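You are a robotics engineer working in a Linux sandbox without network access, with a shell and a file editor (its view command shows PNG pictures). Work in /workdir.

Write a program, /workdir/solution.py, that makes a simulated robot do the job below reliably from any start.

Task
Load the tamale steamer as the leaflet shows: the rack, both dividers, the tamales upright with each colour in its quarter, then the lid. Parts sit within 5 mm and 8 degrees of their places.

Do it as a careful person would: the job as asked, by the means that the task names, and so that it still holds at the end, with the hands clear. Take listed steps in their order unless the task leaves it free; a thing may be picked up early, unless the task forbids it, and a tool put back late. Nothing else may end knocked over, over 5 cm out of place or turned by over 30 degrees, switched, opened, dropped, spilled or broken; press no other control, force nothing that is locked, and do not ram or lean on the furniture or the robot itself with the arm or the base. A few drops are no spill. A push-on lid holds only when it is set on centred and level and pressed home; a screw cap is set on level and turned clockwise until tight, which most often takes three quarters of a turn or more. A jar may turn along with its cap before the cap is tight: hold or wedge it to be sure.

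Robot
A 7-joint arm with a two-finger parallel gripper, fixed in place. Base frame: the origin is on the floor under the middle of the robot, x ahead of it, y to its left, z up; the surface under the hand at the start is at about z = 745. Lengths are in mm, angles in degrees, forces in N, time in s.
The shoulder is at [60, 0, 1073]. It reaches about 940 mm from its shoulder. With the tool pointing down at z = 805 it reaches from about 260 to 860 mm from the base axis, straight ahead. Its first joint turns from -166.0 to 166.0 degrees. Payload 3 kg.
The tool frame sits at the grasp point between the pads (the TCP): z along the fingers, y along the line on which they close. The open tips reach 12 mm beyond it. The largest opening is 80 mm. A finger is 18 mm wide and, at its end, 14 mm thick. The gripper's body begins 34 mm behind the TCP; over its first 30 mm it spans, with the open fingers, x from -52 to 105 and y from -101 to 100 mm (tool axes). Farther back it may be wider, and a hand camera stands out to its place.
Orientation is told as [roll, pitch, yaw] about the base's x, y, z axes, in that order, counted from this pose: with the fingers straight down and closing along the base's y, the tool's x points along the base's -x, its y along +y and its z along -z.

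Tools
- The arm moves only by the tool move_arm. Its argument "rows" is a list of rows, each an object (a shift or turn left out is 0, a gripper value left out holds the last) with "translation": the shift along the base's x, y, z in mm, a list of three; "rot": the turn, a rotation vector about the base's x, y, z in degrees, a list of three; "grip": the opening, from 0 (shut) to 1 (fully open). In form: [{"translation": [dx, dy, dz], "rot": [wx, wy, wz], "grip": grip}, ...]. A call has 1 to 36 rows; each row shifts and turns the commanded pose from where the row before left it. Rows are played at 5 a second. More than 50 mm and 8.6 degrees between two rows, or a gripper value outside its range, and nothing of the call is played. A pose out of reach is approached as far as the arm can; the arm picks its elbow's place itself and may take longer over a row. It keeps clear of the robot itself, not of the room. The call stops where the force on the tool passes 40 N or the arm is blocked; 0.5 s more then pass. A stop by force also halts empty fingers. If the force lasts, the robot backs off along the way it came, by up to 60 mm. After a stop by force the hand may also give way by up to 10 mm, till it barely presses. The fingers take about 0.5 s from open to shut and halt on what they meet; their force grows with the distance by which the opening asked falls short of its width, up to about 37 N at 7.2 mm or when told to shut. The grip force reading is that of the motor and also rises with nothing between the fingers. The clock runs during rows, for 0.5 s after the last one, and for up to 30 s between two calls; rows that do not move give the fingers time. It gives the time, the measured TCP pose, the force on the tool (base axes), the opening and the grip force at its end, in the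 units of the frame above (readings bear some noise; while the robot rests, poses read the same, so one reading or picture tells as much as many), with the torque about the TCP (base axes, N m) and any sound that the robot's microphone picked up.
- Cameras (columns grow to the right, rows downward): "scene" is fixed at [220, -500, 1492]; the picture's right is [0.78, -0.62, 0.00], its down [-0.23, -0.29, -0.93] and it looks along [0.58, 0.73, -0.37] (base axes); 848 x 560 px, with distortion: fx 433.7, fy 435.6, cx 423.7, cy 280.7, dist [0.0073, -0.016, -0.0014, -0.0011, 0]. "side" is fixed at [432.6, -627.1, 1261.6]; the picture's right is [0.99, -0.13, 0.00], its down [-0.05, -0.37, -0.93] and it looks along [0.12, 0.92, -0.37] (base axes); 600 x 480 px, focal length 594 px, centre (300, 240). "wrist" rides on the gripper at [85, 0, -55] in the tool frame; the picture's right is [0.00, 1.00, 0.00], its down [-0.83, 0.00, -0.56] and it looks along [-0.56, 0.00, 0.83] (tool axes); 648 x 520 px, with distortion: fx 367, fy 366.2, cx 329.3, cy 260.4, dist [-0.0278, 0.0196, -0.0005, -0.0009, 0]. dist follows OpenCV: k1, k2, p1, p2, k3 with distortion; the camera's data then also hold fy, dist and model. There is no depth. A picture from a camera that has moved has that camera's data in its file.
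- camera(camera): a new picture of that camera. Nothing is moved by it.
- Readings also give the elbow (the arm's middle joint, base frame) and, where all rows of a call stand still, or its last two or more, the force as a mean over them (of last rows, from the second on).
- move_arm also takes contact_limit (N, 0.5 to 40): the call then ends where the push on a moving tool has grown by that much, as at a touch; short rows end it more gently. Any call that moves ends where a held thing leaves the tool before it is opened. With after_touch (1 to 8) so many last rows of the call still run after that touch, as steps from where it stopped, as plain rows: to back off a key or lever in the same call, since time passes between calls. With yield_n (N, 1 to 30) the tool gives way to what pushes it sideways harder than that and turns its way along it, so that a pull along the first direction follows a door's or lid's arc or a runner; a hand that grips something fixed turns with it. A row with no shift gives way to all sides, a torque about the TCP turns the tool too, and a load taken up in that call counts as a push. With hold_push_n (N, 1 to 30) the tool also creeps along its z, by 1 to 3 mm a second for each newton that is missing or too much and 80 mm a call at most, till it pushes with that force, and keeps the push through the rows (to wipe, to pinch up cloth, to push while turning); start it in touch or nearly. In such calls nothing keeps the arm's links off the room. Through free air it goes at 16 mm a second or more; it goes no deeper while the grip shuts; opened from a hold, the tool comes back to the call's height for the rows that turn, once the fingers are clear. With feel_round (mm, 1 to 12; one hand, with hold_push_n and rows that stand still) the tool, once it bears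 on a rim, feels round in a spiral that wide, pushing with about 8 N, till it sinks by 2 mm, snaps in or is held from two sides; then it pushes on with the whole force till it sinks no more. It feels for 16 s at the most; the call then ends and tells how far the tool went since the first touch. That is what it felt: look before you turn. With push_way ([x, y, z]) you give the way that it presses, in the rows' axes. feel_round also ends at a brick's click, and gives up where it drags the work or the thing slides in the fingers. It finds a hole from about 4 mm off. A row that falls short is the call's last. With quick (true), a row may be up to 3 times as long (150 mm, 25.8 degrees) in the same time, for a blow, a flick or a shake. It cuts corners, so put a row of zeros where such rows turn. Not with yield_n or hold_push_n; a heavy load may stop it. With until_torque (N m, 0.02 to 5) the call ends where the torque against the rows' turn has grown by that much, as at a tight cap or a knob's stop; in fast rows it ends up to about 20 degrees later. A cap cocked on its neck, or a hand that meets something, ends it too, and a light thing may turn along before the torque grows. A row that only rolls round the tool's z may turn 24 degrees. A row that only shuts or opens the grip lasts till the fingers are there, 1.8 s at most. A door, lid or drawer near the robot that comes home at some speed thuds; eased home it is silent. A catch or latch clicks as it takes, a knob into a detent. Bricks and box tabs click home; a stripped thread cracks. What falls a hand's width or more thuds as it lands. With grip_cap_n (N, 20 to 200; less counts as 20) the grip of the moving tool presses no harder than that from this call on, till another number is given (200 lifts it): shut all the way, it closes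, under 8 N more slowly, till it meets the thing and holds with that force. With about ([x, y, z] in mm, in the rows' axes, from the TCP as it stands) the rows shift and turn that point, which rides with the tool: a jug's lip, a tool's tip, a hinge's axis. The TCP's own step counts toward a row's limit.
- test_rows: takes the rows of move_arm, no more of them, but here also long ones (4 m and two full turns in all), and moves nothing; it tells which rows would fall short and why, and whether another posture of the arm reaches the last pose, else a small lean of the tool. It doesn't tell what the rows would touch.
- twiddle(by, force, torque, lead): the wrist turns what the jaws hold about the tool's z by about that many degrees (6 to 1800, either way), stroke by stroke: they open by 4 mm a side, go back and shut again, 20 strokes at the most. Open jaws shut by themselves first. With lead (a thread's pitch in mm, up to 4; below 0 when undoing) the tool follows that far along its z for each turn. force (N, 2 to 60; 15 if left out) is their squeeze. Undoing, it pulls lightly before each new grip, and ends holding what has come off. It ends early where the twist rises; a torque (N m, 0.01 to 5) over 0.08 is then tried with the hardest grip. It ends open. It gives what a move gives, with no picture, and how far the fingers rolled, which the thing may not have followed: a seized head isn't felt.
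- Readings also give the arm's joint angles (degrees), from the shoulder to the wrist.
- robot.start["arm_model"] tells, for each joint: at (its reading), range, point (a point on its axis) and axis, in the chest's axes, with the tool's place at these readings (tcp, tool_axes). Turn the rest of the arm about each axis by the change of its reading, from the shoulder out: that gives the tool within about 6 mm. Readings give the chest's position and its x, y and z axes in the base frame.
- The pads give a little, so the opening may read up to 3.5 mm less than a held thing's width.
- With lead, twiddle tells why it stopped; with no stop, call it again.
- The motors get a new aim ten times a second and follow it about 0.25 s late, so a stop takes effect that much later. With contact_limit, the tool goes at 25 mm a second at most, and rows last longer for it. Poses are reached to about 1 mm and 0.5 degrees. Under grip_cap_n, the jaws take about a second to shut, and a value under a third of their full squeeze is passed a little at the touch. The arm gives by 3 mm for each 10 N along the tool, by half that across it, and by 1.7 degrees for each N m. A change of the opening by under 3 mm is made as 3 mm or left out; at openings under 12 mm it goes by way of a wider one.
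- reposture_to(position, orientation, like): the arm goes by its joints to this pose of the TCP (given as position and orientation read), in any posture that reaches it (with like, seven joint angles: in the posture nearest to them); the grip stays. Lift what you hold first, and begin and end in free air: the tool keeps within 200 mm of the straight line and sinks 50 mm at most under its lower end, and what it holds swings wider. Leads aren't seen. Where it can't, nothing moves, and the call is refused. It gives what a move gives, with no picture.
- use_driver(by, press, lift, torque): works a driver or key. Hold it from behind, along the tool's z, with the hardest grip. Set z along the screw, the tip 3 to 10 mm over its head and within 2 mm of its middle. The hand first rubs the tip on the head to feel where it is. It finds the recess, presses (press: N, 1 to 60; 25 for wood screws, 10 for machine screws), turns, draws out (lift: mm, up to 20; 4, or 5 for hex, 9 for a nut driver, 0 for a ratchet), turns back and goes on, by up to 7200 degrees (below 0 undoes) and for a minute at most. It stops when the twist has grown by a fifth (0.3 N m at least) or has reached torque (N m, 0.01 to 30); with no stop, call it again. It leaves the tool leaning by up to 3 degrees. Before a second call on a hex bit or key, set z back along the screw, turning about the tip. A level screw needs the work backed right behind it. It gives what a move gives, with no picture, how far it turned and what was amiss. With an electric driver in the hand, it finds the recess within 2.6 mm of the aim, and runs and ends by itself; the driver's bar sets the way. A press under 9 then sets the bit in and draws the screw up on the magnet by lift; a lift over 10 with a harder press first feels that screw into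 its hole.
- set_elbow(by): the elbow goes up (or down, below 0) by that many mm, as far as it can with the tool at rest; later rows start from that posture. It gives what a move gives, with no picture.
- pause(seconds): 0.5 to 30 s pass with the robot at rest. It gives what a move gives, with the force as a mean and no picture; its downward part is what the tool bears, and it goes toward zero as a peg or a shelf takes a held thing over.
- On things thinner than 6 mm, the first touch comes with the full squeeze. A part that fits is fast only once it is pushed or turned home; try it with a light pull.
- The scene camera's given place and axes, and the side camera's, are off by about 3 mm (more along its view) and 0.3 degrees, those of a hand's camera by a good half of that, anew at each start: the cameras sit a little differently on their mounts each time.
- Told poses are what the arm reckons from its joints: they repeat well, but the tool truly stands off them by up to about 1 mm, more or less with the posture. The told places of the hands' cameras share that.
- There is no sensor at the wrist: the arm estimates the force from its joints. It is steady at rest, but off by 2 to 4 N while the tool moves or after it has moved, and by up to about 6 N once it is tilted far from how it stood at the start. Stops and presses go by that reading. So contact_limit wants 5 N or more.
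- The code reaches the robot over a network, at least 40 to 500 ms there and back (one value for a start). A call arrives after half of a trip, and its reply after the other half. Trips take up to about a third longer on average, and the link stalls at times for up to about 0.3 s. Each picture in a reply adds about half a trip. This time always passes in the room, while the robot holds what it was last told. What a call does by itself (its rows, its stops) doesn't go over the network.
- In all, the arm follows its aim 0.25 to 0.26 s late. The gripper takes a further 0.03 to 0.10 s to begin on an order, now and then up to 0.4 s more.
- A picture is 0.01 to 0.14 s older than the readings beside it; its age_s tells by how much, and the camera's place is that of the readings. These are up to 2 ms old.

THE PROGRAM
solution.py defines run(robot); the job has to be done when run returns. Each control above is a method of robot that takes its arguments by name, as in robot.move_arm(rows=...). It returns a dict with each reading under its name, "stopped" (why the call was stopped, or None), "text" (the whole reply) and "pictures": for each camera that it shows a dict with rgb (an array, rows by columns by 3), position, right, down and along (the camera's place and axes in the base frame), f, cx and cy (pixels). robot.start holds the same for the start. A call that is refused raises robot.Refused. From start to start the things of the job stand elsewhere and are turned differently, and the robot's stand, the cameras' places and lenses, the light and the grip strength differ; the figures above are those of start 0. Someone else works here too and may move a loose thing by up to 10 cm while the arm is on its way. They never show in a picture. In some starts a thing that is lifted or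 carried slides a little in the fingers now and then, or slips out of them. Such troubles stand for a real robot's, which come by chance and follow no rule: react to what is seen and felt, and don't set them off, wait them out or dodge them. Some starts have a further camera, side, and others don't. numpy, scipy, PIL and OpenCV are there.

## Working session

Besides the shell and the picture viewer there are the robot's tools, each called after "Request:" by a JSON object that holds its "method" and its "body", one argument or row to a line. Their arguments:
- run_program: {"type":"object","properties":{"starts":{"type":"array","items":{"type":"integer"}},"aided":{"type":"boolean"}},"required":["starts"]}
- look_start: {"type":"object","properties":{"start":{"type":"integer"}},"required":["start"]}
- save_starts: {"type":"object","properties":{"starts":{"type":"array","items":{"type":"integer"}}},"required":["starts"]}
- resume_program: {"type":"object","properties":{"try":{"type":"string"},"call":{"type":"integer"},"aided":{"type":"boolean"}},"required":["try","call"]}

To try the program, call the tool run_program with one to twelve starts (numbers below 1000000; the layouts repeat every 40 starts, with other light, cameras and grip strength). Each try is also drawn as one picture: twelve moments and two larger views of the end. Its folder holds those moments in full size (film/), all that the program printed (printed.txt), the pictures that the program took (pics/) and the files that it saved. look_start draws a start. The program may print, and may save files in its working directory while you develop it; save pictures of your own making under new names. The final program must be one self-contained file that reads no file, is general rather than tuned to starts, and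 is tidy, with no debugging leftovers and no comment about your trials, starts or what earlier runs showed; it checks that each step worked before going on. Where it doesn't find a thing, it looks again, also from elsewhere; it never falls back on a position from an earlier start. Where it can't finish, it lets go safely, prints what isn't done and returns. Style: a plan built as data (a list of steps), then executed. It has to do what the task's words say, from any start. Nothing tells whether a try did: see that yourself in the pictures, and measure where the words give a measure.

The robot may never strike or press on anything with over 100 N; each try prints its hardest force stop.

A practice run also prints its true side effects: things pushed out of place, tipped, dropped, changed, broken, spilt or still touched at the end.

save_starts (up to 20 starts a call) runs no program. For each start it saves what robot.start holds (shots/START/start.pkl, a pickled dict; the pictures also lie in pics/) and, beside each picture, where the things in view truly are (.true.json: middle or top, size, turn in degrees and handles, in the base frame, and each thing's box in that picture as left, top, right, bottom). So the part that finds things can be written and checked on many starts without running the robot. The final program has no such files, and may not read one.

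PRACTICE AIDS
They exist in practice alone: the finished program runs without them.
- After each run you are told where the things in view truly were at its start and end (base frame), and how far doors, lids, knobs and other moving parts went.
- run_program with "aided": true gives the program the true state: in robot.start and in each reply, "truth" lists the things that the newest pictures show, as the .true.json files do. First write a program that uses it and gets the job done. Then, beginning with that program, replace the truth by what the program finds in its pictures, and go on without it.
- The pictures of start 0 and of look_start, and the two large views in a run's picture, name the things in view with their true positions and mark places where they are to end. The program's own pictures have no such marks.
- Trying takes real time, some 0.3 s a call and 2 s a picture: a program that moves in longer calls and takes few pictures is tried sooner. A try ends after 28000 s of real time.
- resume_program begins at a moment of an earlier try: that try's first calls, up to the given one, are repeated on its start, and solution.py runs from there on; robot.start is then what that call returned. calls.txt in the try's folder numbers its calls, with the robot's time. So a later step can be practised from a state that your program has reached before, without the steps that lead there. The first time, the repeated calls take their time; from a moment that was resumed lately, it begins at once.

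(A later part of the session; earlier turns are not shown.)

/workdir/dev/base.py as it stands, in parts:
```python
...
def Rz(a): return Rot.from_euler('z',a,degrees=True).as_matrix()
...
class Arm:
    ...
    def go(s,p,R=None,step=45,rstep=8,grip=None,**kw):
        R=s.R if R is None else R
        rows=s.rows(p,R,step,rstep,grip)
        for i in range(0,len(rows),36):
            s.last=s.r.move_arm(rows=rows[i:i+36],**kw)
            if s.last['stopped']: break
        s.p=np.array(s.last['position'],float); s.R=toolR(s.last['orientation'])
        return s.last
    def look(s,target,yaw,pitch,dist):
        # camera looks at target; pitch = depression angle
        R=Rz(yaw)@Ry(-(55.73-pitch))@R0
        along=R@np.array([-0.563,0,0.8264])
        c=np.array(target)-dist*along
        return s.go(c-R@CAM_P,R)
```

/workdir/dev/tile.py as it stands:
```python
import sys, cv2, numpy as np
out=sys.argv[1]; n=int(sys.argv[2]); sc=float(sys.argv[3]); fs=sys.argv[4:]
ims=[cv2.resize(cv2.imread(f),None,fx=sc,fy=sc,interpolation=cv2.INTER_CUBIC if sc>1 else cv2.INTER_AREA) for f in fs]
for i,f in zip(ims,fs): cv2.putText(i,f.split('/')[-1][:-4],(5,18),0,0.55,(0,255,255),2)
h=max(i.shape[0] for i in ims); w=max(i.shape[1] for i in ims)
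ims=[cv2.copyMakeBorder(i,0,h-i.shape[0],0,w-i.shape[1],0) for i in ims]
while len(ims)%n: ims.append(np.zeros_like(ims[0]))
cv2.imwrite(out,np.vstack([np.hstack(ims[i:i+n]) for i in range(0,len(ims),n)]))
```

View /workdir/dev/m1.png

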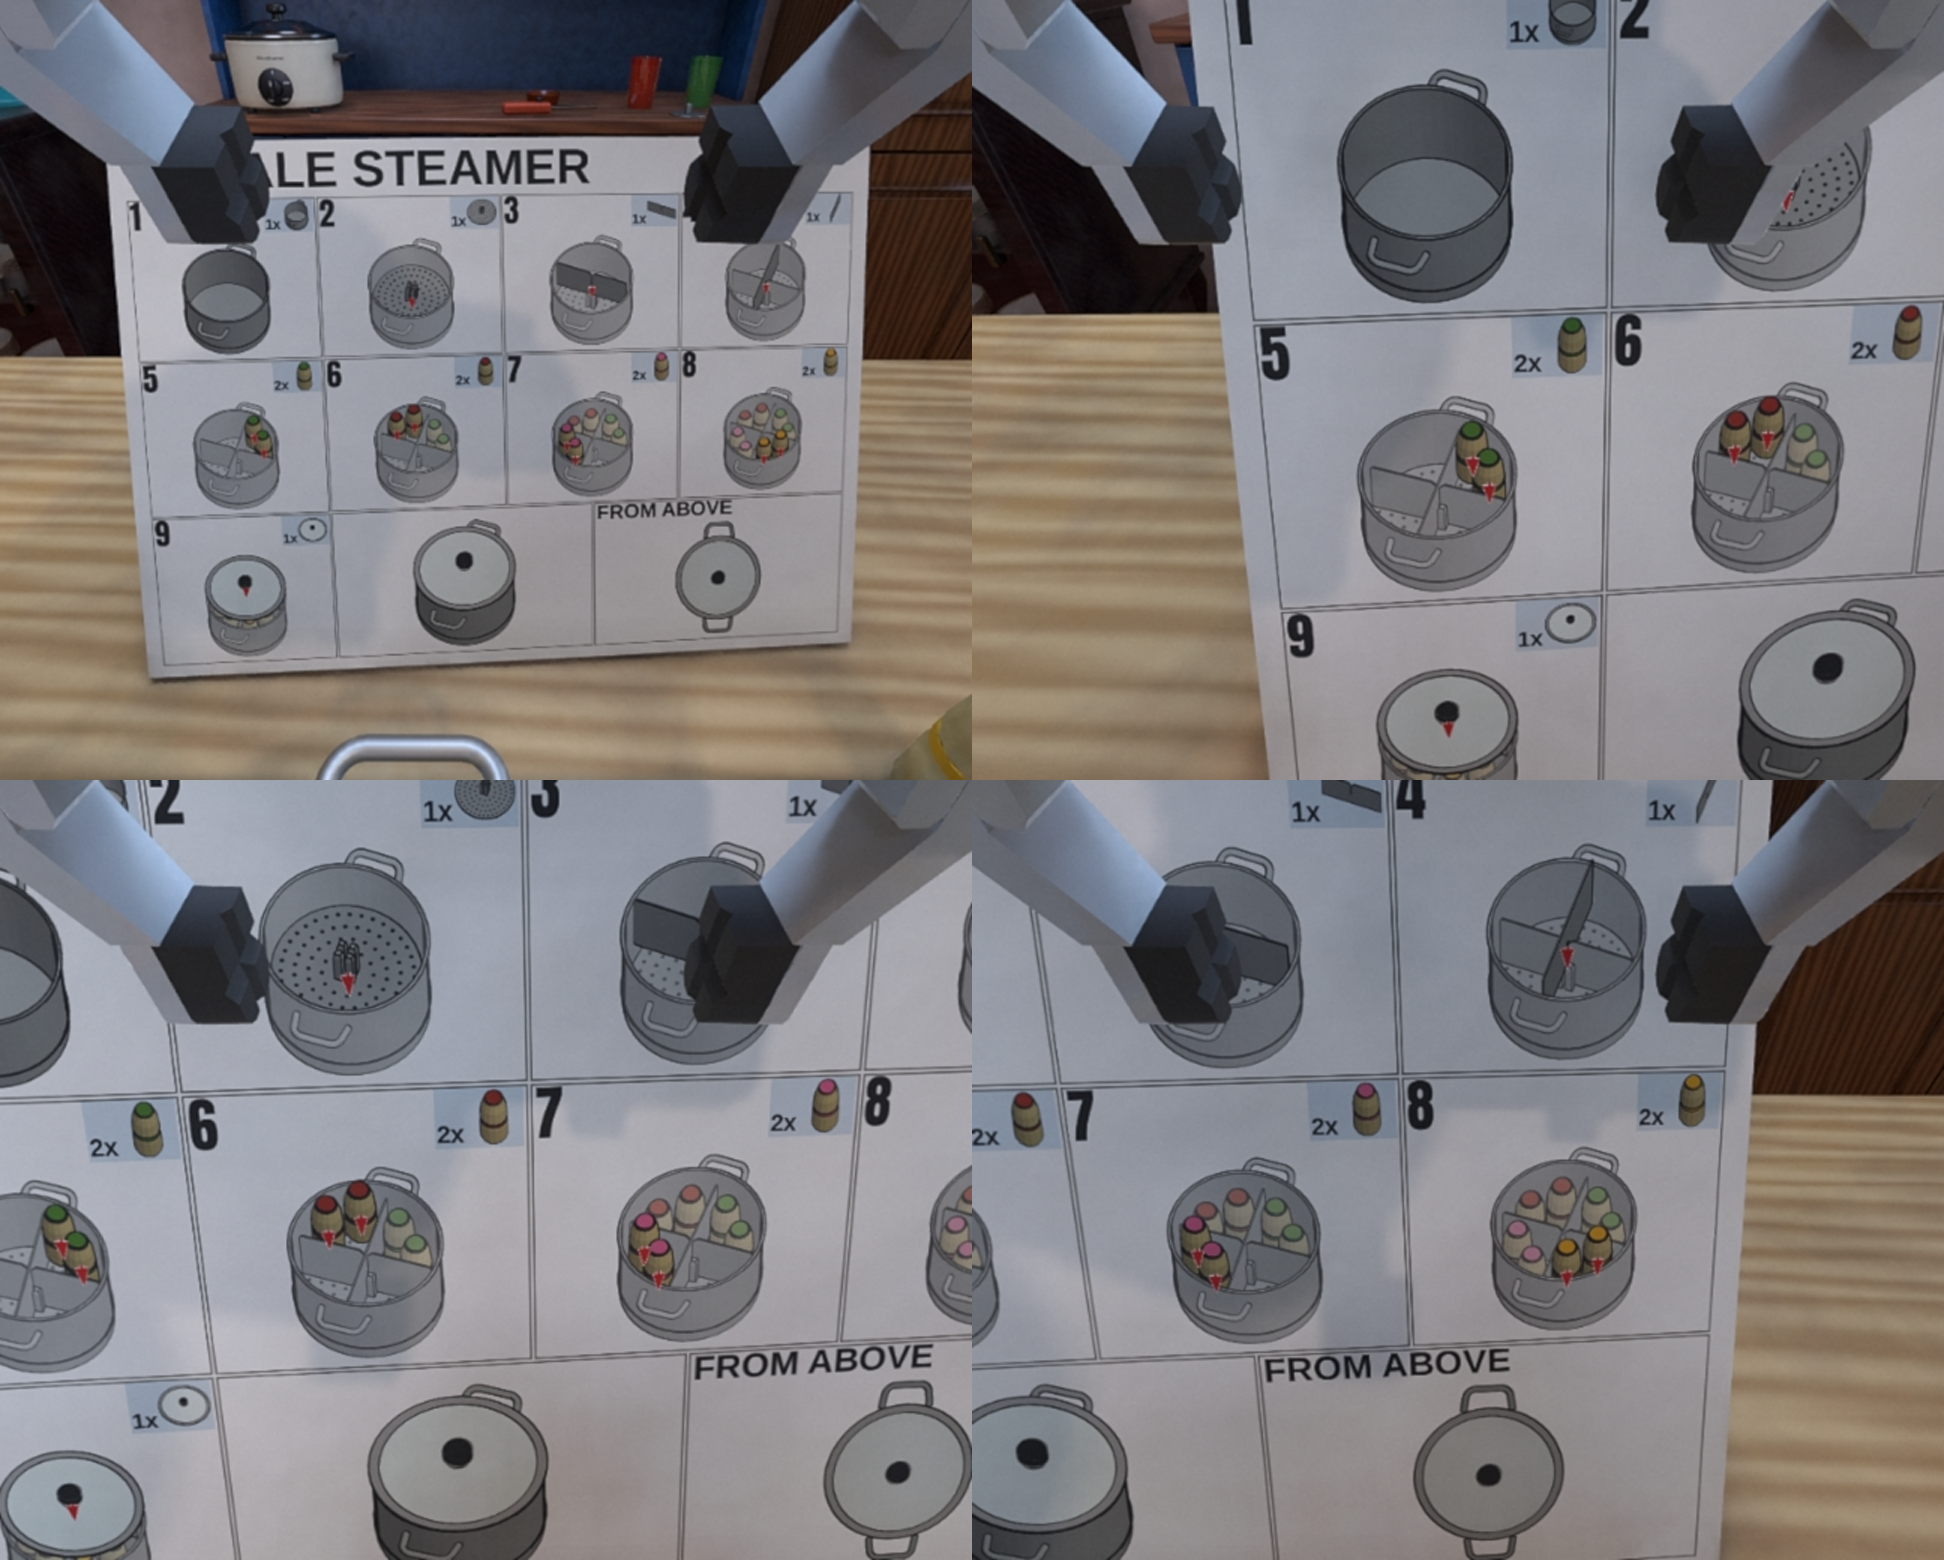

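View /workdir/dev/m2.png

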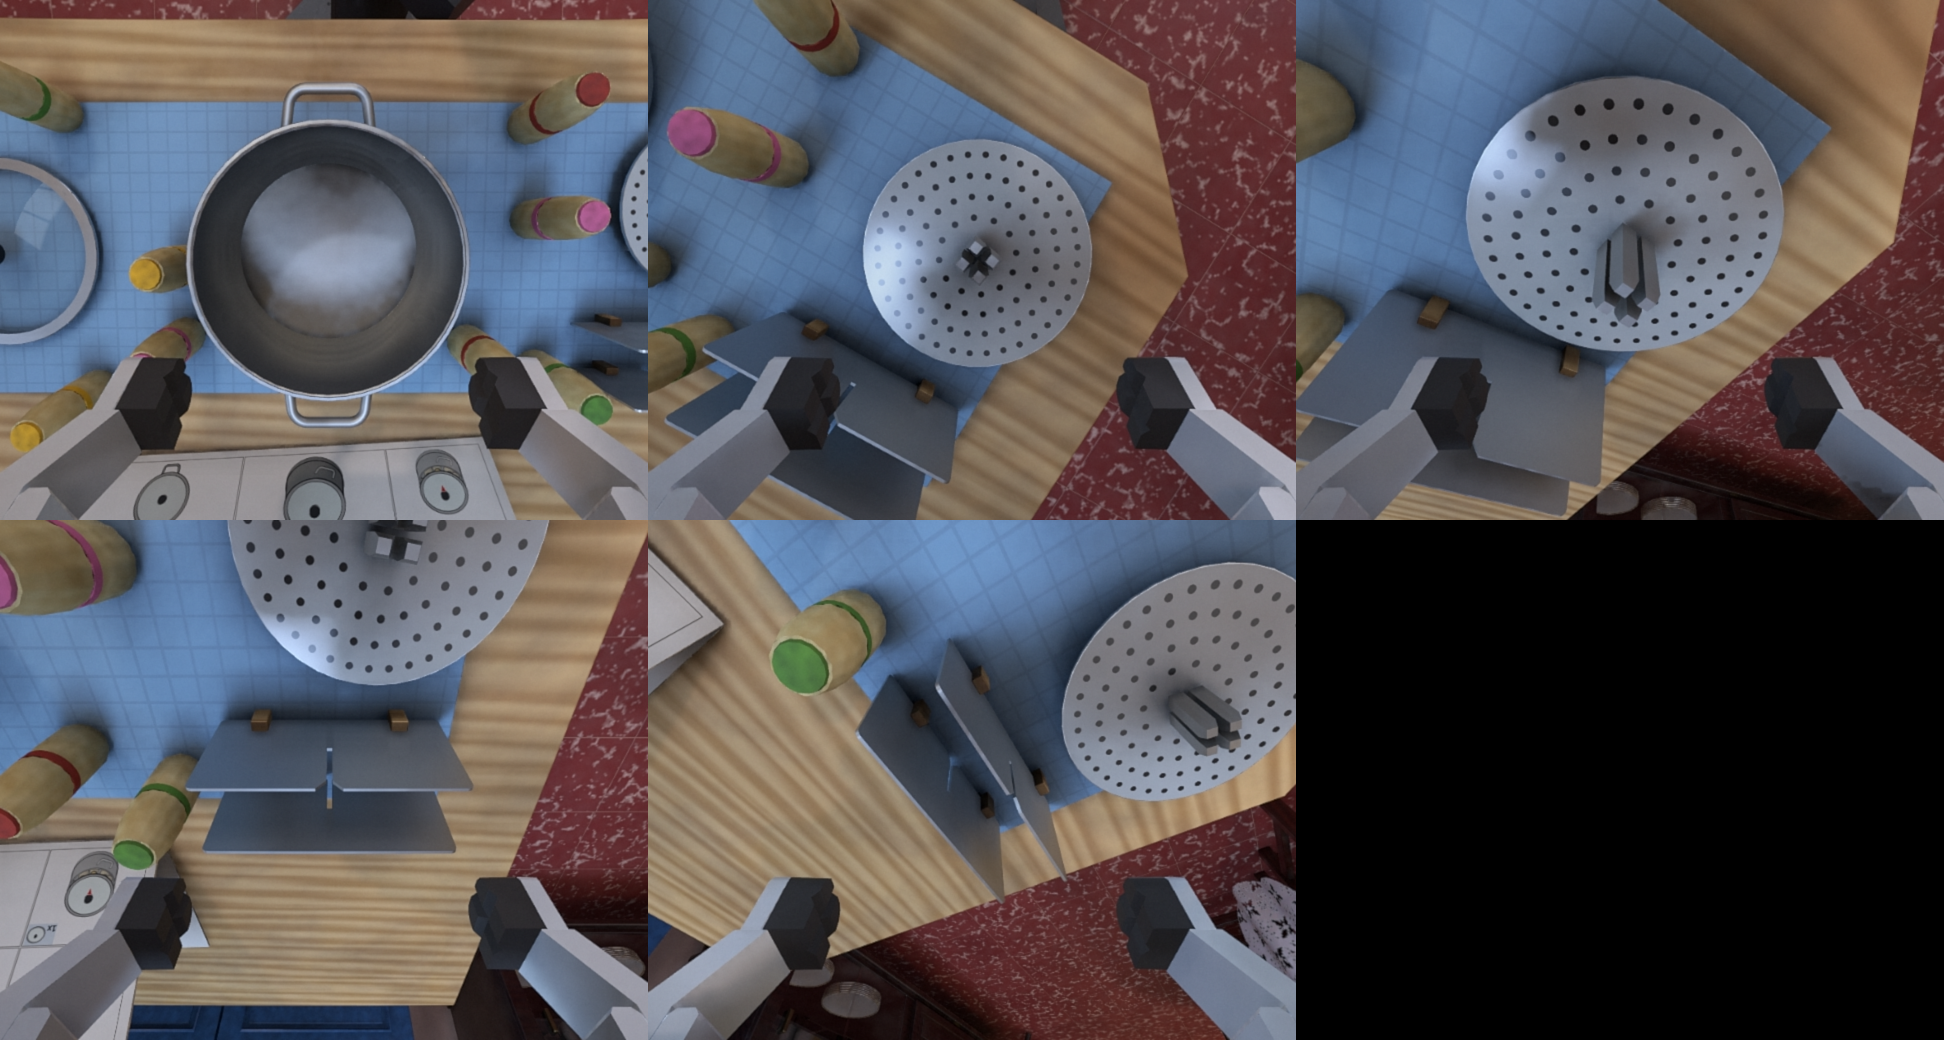

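```bash
cd /workdir; cat > solution.py <<'E'
import sys; sys.path.insert(0,'/workdir/dev')
from base import *
def run(robot):
    T=robot.start['truth']
    for t in T: print(t)
    g=lambda n:[t for t in T if n in t['name']]
    ld=g('lower')[0]; B=Rz(ld['yaw']); o=np.array(ld['centre'])+B@[335,-75,0]; o[2]=0
    W=lambda u,v,z:o+B@[u,v,z]
    a=Arm(robot); y=ld['yaw']+90
    def shot():
        r=robot.camera(camera='wrist'); print(a.last['position'],a.last['orientation'],a.last['stopped'])
    a.go([a.p[0],a.p[1],1150])
    # leaflet panels at high resolution
    lf=g('leaflet')[0]; L=Rz(lf['yaw']); lo=np.array(lf['centre'])
    for u in (-150,-50,50,150):
        a.look(lo+L@[u,-20,-15],lf['yaw']+90,38,155); shot()
    a.go(a.p+[0,0,100])
    a.look(W(0,0,800),y,65,260); shot()
    a.go(a.p+[0,0,60])
    c=np.array(g('lid')[0]['centre'])
    a.look(c,y-45,60,200); shot()
    a.look(c,y-45,88,200); shot()
    a.go(a.p+[0,0,150])
    c=np.array(g('rack')[0]['centre'])
    a.look(c+[0,0,200],y+30,56,170)
    a.look(c+[0,0,25],y+30,56,150); shot()
    a.look(c+[0,0,25],y+30,89,120); shot()
    a.go(a.p+[0,0,100])
    a.look(c+[0,0,10],y+54,30,190); shot()
    a.go(a.p+[0,0,100])
    a.look(W(-335,75,810),y,35,200); shot()
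    a.go(a.p+[0,0,100])
E
```

```text
(no output)
```

Request:
{"method": "run_program", "body": {
  "starts": [21],
  "aided": true
}}

```text
start 21: the program ran to its end; ended at 41 s after 30 calls; force stops 0; side effects: none; picture: runs/006_start21/film.png
truly, at the start (base frame, mm): small tamale pot middle [428.0, 300.0, 821.0], turned -45.0 degrees; steamer rack middle [136.0, 526.0, 790.0], turned -144.0 degrees; lower divider middle [244.0, 590.0, 799.0], turned -45.0 degrees; upper divider middle [279.0, 626.0, 799.0], turned -45.0 degrees; frozen green tamale middle [362.0, 536.0, 804.0], turned 135.0 degrees; frozen green tamale middle [515.0, 20.0, 804.0], turned -134.0 degrees; frozen red tamale middle [201.0, 349.0, 804.0], turned 2.0 degrees; frozen red tamale middle [394.0, 466.0, 804.0], turned -124.0 degrees; frozen pink tamale middle [590.0, 258.0, 804.0], turned 164.0 degrees; frozen pink tamale middle [262.0, 419.0, 804.0], turned 47.0 degrees; frozen yellow tamale middle [534.0, 210.0, 804.0], turned -164.0 degrees; frozen yellow tamale middle [697.0, 231.0, 804.0], turned 66.0 degrees; glass steamer lid middle [658.0, 71.0, 777.0], turned -45.0 degrees; blue board middle [428.0, 300.0, 760.0], turned -45.0 degrees; steamer leaflet middle [672.0, 495.0, 878.0], turned -42.0 degrees
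truly, at the end (base frame, mm): small tamale pot middle [428.0, 300.0, 821.0], turned -45.0 degrees; steamer rack middle [136.0, 526.0, 790.0], turned -144.0 degrees; lower divider middle [244.0, 590.0, 799.0], turned -45.0 degrees; upper divider middle [279.0, 626.0, 799.0], turned -45.0 degrees; frozen green tamale middle [362.0, 536.0, 804.0], turned 135.0 degrees; frozen green tamale middle [515.0, 20.0, 804.0], turned -134.0 degrees; frozen red tamale middle [201.0, 349.0, 804.0], turned 2.0 degrees; frozen red tamale middle [394.0, 466.0, 804.0], turned -124.0 degrees; frozen pink tamale middle [590.0, 258.0, 804.0], turned 164.0 degrees; frozen pink tamale middle [262.0, 419.0, 804.0], turned 47.0 degrees; frozen yellow tamale middle [534.0, 210.0, 804.0], turned -164.0 degrees; frozen yellow tamale middle [697.0, 231.0, 804.0], turned 66.0 degrees; glass steamer lid middle [658.0, 71.0, 777.0], turned -45.0 degrees; blue board middle [428.0, 300.0, 760.0], turned -45.0 degrees
 790.0], 'size': [169.0, 169.0, 72.0], 'yaw': -144.0, 'tilt': 0, 'foot_top_z': [754.0, 826.0]}
{'name': 'lower divider', 'centre': [244.0, 590.0, 799.0], 'size': [166.0, 2.0, 90.0], 'yaw': -45.0, 'tilt': 0, 'foot_top_z': [754.0, 844.0]}
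{'name': 'upper divider', 'centre': [279.0, 626.0, 799.0], 'size': [166.0, 2.0, 90.0], 'yaw': -45.0, 'tilt': 0, 'foot_top_z': [754.0, 844.0]}
{'name': 'frozen green tamale', 'centre': [362.0, 536.0, 804.0], 'size': [38.0, 38.0, 100.0], 'yaw': 135.0, 'tilt': 0, 'foot_top_z': [754.0, 854.0]}
{'name': 'frozen green tamale', 'centre': [515.0, 20.0, 804.0], 'size': [38.0, 38.0, 100.0], 'yaw': -134.0, 'tilt': 0, 'foot_top_z': [754.0, 854.0]}
{'name': 'frozen red tamale', 'centre': [201.0, 349.0, 804.0], 'size': [38.0, 38.0, 100.0], 'yaw': 2.0, 'tilt': 0, 'foot_top_z': [754.0, 854.0]}
{'name': 'frozen red tamale', 'centre': [394.0, 466.0, 804.0], 'size': [38.0, 38.0, 100.0], 'yaw': -124.0, 'tilt': 0, 'foot_top_z': [754.0, 854.0]}
{'name': 'frozen pink tamale', 'centre': [590.0, 258.0, 804.0], 'size': [38.0, 38.0, 100.0], 'yaw': 164.0, 'tilt': 0, 'foot_top_z': [754.0, 854.0]}
{'name': 'frozen pink tamale', 'centre': [262.0, 419.0, 804.0], 'size': [38.0, 38.0, 100.0], 'yaw': 47.0, 'tilt': 0, 'foot_top_z': [754.0, 854.0]}
{'name': 'frozen yellow tamale', 'centre': [534.0, 210.0, 804.0], 'size': [38.0, 38.0, 100.0], 'yaw': -164.0, 'tilt': 0, 'foot_top_z': [754.0, 854.0]}
{'name': 'frozen yellow tamale', 'centre': [697.0, 231.0, 804.0], 'size': [38.0, 38.0, 100.0], 'yaw': 66.0, 'tilt': 0, 'foot_top_z': [754.0, 854.0]}
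{'name': 'glass steamer lid', 'centre': [658.0, 71.0, 777.0], 'size': [188.0, 188.0, 47.0], 'yaw': -45.0, 'tilt': 0, 'foot_top_z': [754.0, 801.0]}
{'name': 'blue board', 'centre': [428.0, 300.0, 760.0], 'size': [860.0, 300.0, 31.0], 'yaw': -45.0, 'tilt': 0, 'foot_top_z': [745.0, 776.0]}
{'name': 'steamer leaflet', 'centre': [672.0, 495.0, 878.0], 'size': [420.0, 193.0, 265.0], 'yaw': -42.0, 'tilt': 0, 'foot_top_z': [745.0, 1010.0]}
[530.6, 562.3, 933.0] [0.3, -17.7, 48.1] None
[604.6, 495.0, 930.3] [0.0, -17.9, 47.8] None
[679.1, 429.0, 932.3] [-0.1, -17.5, 48.1] None
[754.5, 361.3, 932.4] [0.1, -17.9, 48.1] None
[404.2, 275.3, 967.5] [-0.3, 9.3, 44.8] None
[639.2, 71.5, 888.9] [-0.1, 4.4, 0.1] None
[693.7, 71.2, 885.3] [0.4, 32.1, 0.1] None
[135.3, 527.4, 883.5] [-0.3, 0.2, 75.1] None
[145.5, 563.2, 842.3] [-0.1, 33.0, 74.9] None
[146.4, 463.0, 882.0] [0.4, -25.3, 98.9] None
[198.8, 544.0, 903.0] [0.2, -20.9, 44.5] None
```

```bash
cd /workdir; fs=$(ls runs/006_start21/pics/*wrist.png | tail -7); python3 dev/tile.py dev/m2.png 3 1 $fs; python3 -c "
import cv2; im=cv2.imread('/workdir/runs/006_start21/film.png'); print(im.shape)"
```

```text
(1000, 1280, 3)
```

View /workdir/dev/m2.png

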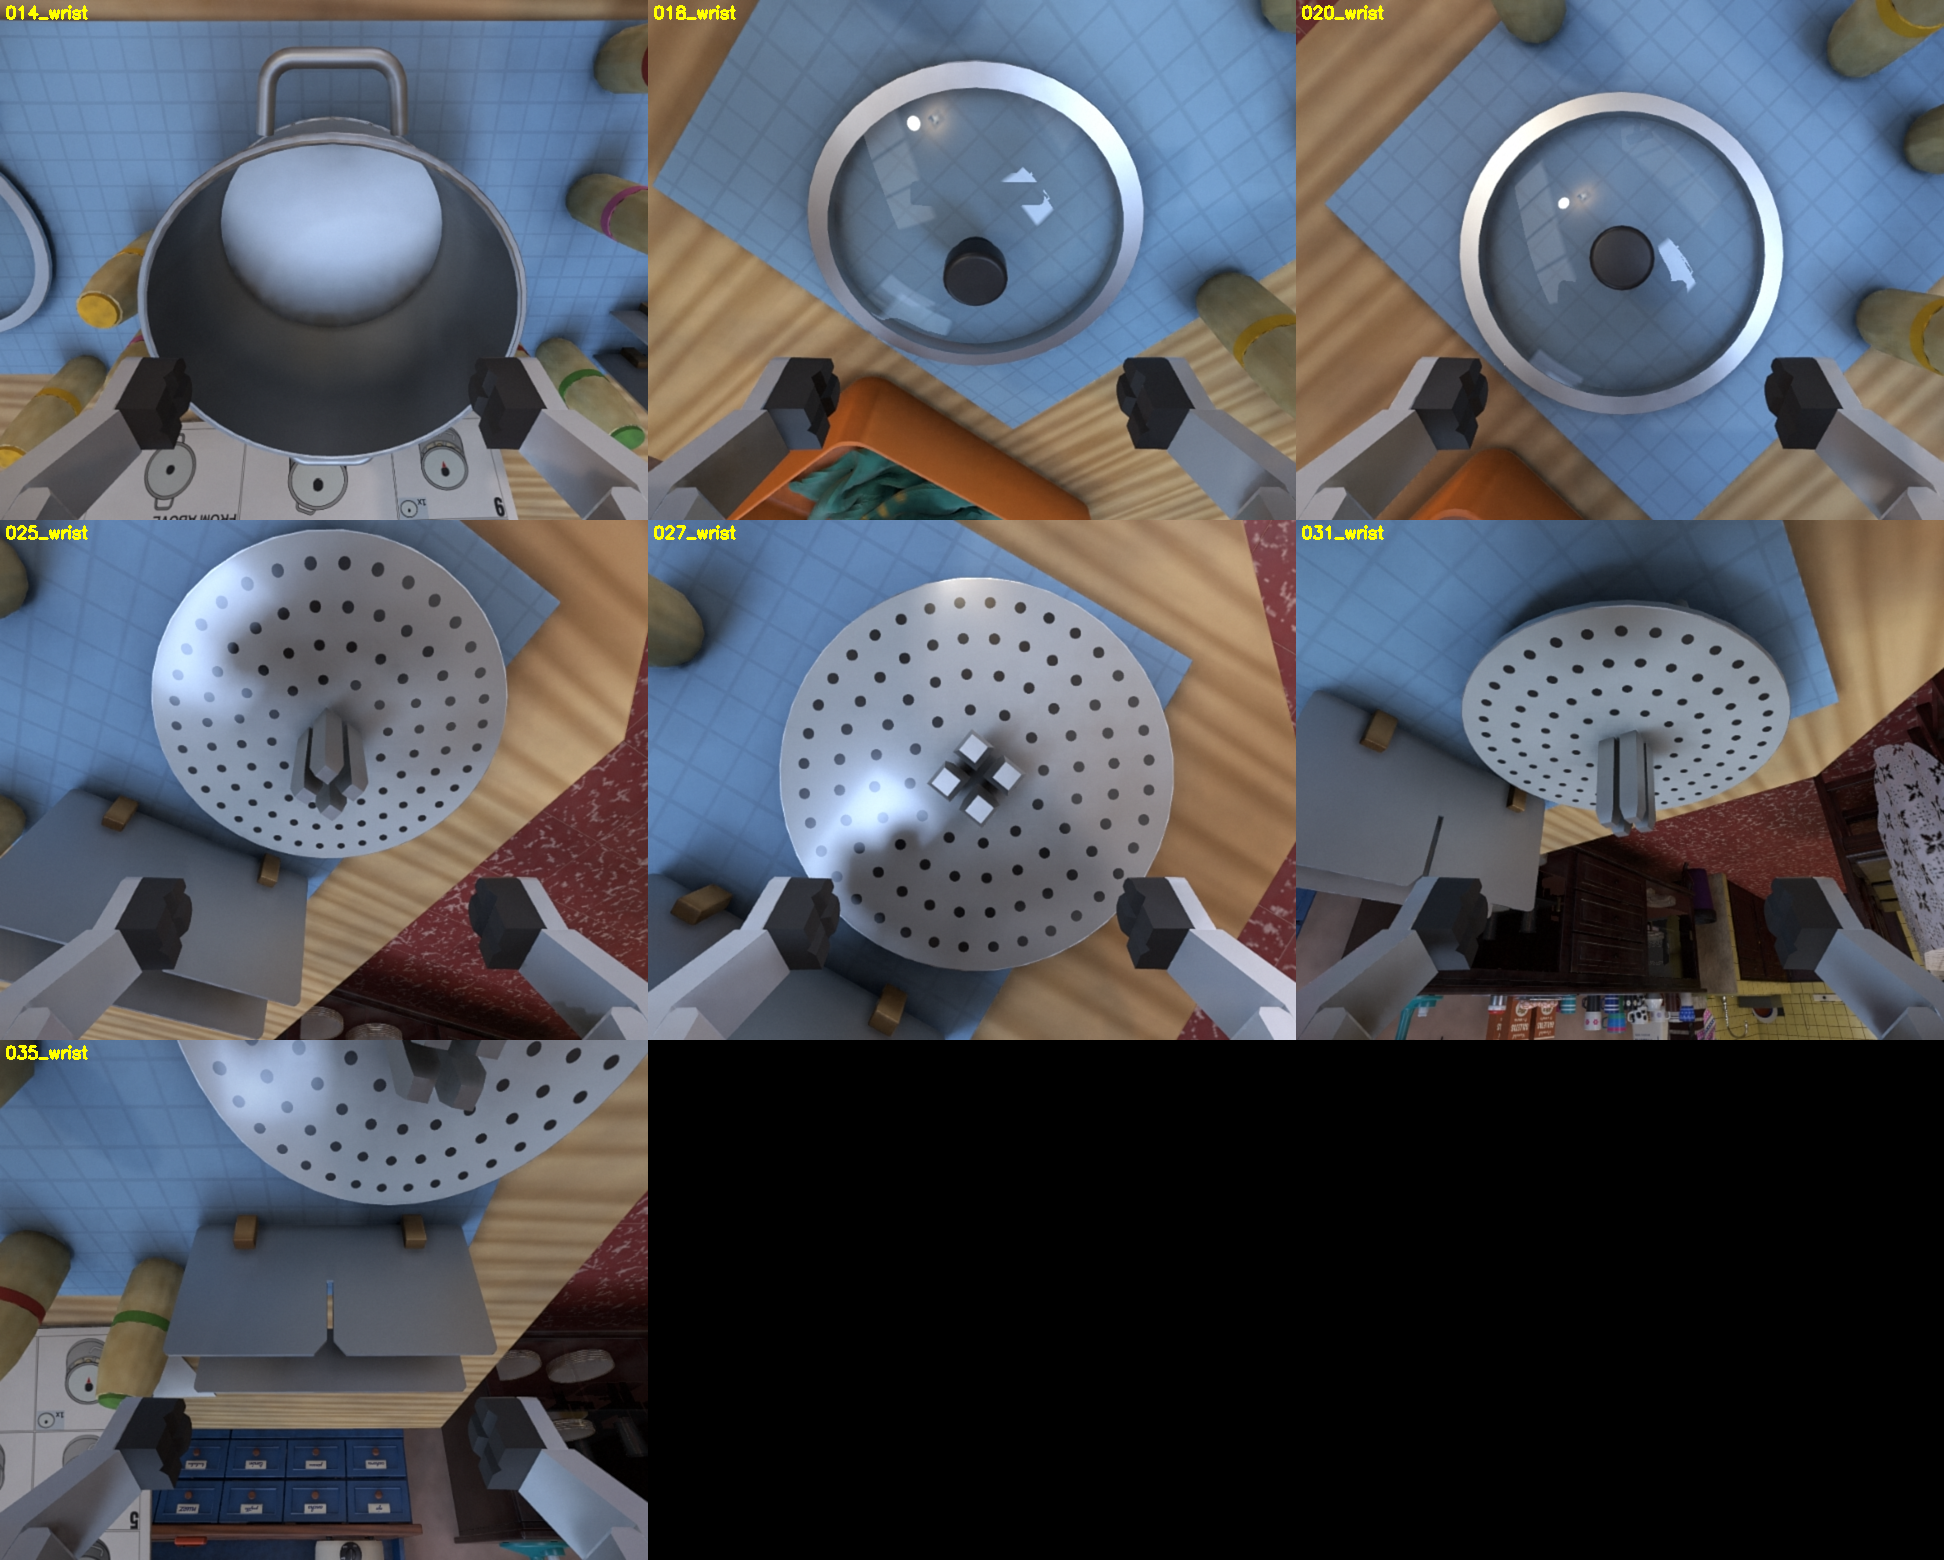

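View /workdir/runs/006_start21/film.png

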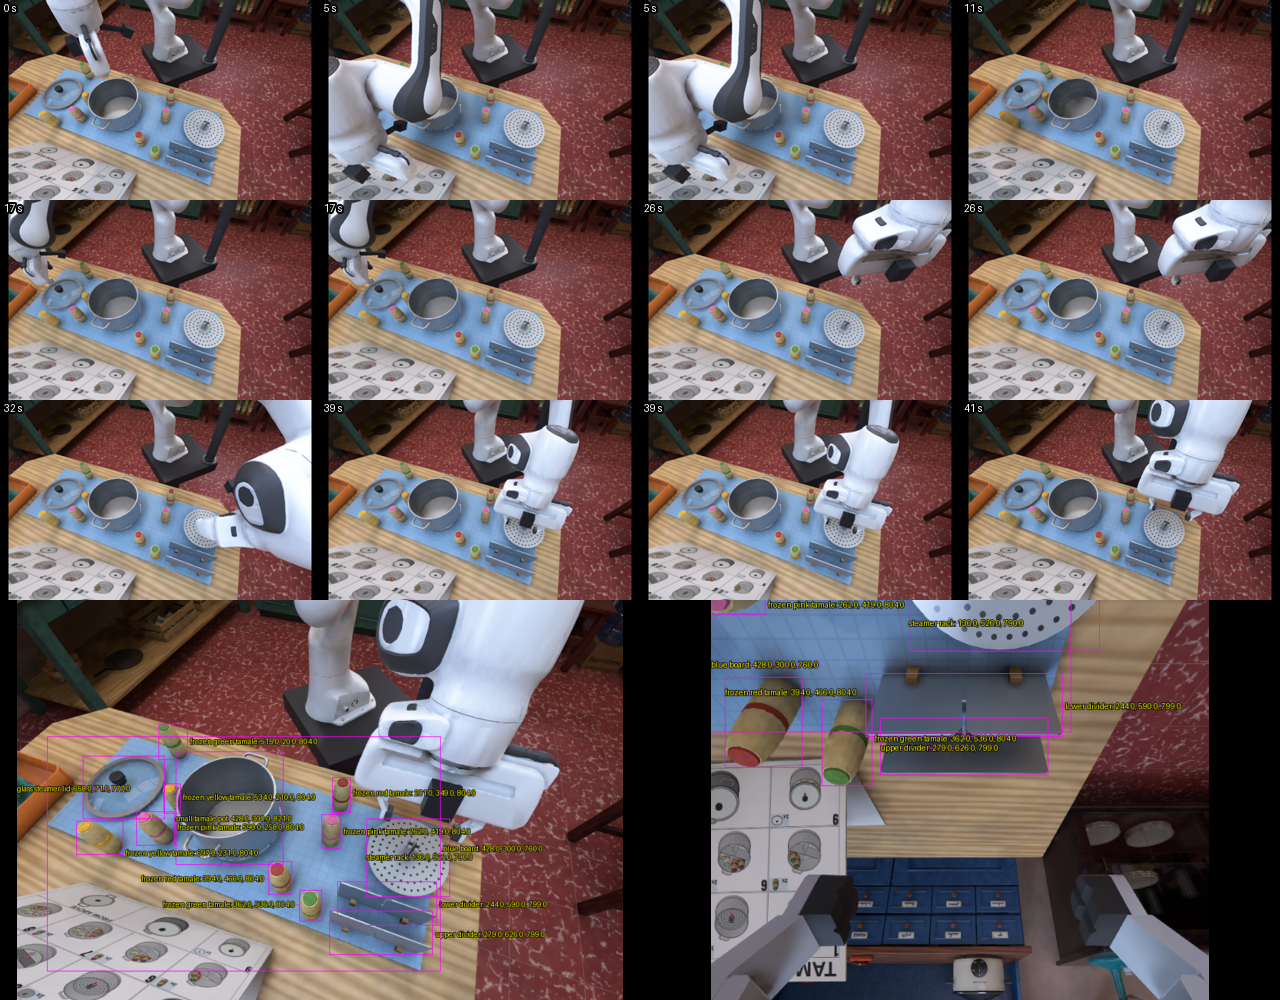

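```bash
cd /workdir; cat > dev/cam.py <<'E'
import json, numpy as np, cv2
class Cam:
    def __init__(s,d,rgb=None):
        s.p=np.array(d['position'],float)
        M=np.array([d['right'],d['down'],d['along']],float); U,_,V=np.linalg.svd(M); s.R=U@V
        s.K=np.array([[d['f'],0,d['cx']],[0,d.get('fy',d['f']),d['cy']],[0,0,1.]])
        s.dist=np.array(d.get('dist',[0,0,0,0,0]),float); s.rgb=d.get('rgb',rgb)
    def proj(s,P):
        P=np.asarray(P,float); Q=(P-s.p)@s.R.T; x=Q[...,0]/Q[...,2]; y=Q[...,1]/Q[...,2]
        k1,k2,p1,p2,k3=s.dist; r2=x*x+y*y; g=1+r2*(k1+r2*(k2+r2*k3))
        xd=x*g+2*p1*x*y+p2*(r2+2*x*x); yd=y*g+p1*(r2+2*y*y)+2*p2*x*y
        return np.stack([s.K[0,0]*xd+s.K[0,2],s.K[1,1]*yd+s.K[1,2]],-1)
    def ray(s,uv):
        uv=np.asarray(uv,float); n=cv2.undistortPoints(uv.reshape(-1,1,2),s.K,s.dist).reshape(-1,2)
        d=np.c_[n,np.ones(len(n))]@s.R; d/=np.linalg.norm(d,axis=1)[:,None]
        return d.reshape(uv.shape[:-1]+(3,))
    def onz(s,uv,z):
        d=s.ray(uv); return s.p+d*((z-s.p[2])/d[...,2:3])
    def warp(s,o,ex,ey,xr,yr,res):
        X,Y=np.meshgrid(np.arange(*xr,res),np.arange(*yr,res))
        uv=s.proj(np.array(o)+X[...,None]*np.array(ex)+Y[...,None]*np.array(ey)).astype(np.float32)
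        return cv2.remap(s.rgb,uv[...,0],uv[...,1],cv2.INTER_CUBIC)
def load(f):
    f=f.replace('.png','').replace('.json','')
    return Cam(json.load(open(f+'.json')),cv2.imread(f+'.png')[:,:,::-1].copy())
def save(f,rgb): cv2.imwrite(f,np.ascontiguousarray(rgb[:,:,::-1]))
E
python3 - <<'E'
import sys; sys.path.insert(0,'dev')
from cam import *
import glob
from scipy.optimize import least_squares
fs=sorted(glob.glob('runs/006_start21/pics/*wrist.png'))[1:5]+sorted(glob.glob('runs/005_start21/pics/*wrist.png'))[1:5]
cs=[load(f) for f in fs]
sift=cv2.SIFT_create(contrastThreshold=0.02)
kd=[sift.detectAndCompute(cv2.cvtColor(c.rgb,cv2.COLOR_RGB2GRAY),None) for c in cs]
pts=[]
for i,j in [(0,1),(1,2),(2,3),(5,6),(6,7),(4,6),(4,5),(4,7)]:
    m=cv2.BFMatcher().knnMatch(kd[i][1],kd[j][1],k=2)
    for a,b in m:
        if a.distance<0.6*b.distance:
            d1=cs[i].ray(np.array(kd[i][0][a.queryIdx].pt)); d2=cs[j].ray(np.array(kd[j][0][a.trainIdx].pt))
            t=np.linalg.lstsq(np.c_[d1,-d2],cs[j].p-cs[i].p,rcond=None)[0]
            A=cs[i].p+t[0]*d1; B=cs[j].p+t[1]*d2
            if np.linalg.norm(A-B)<1 and 100<t[0]<450: pts.append((A+B)/2)
P=np.array(pts); 
for it in range(8):
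    c=P.mean(0); n=np.linalg.svd(P-c)[2][2]; r=(P-c)@n; P=P[abs(r)<2*r.std()]
print(len(P),c,n,r.std(), np.degrees(np.arcsin(abs(n[2]))), np.degrees(np.arctan2(n[1],n[0])))
if n[2]<0:n=-n
ex=np.cross([0,0,1],n); ex/=np.linalg.norm(ex); ey=np.cross(ex,n)
print(ex,ey)
o=c+ey*((745-c[2])/ey[2]); o=o+ex*((np.array([672,495,0])-o)@ex); print(o)
np.save('dev/leafplane.npy',np.array([o,ex,ey]))
ims=[cs[k].warp(o,ex,ey,(x-55,x+55),(-185,-75),0.125) for k,x in zip(range(4),(-150,-50,50,150))]
save('dev/m1.png',np.clip(np.vstack([np.hstack(ims[:2]),np.hstack(ims[2:])])*1.6,0,255).astype(np.uint8))
E
```

```text
707 [653.68212254 458.47147395 853.03311023] [ 0.57779315  0.64567235 -0.49926174] 0.1377484837385144 29.951169395937587 48.17557667896272
[ 0.74519181 -0.66685018  0.        ] [-0.33293278 -0.37204576 -0.86645122]
[604.19048457 419.2242156  745.        ]
```

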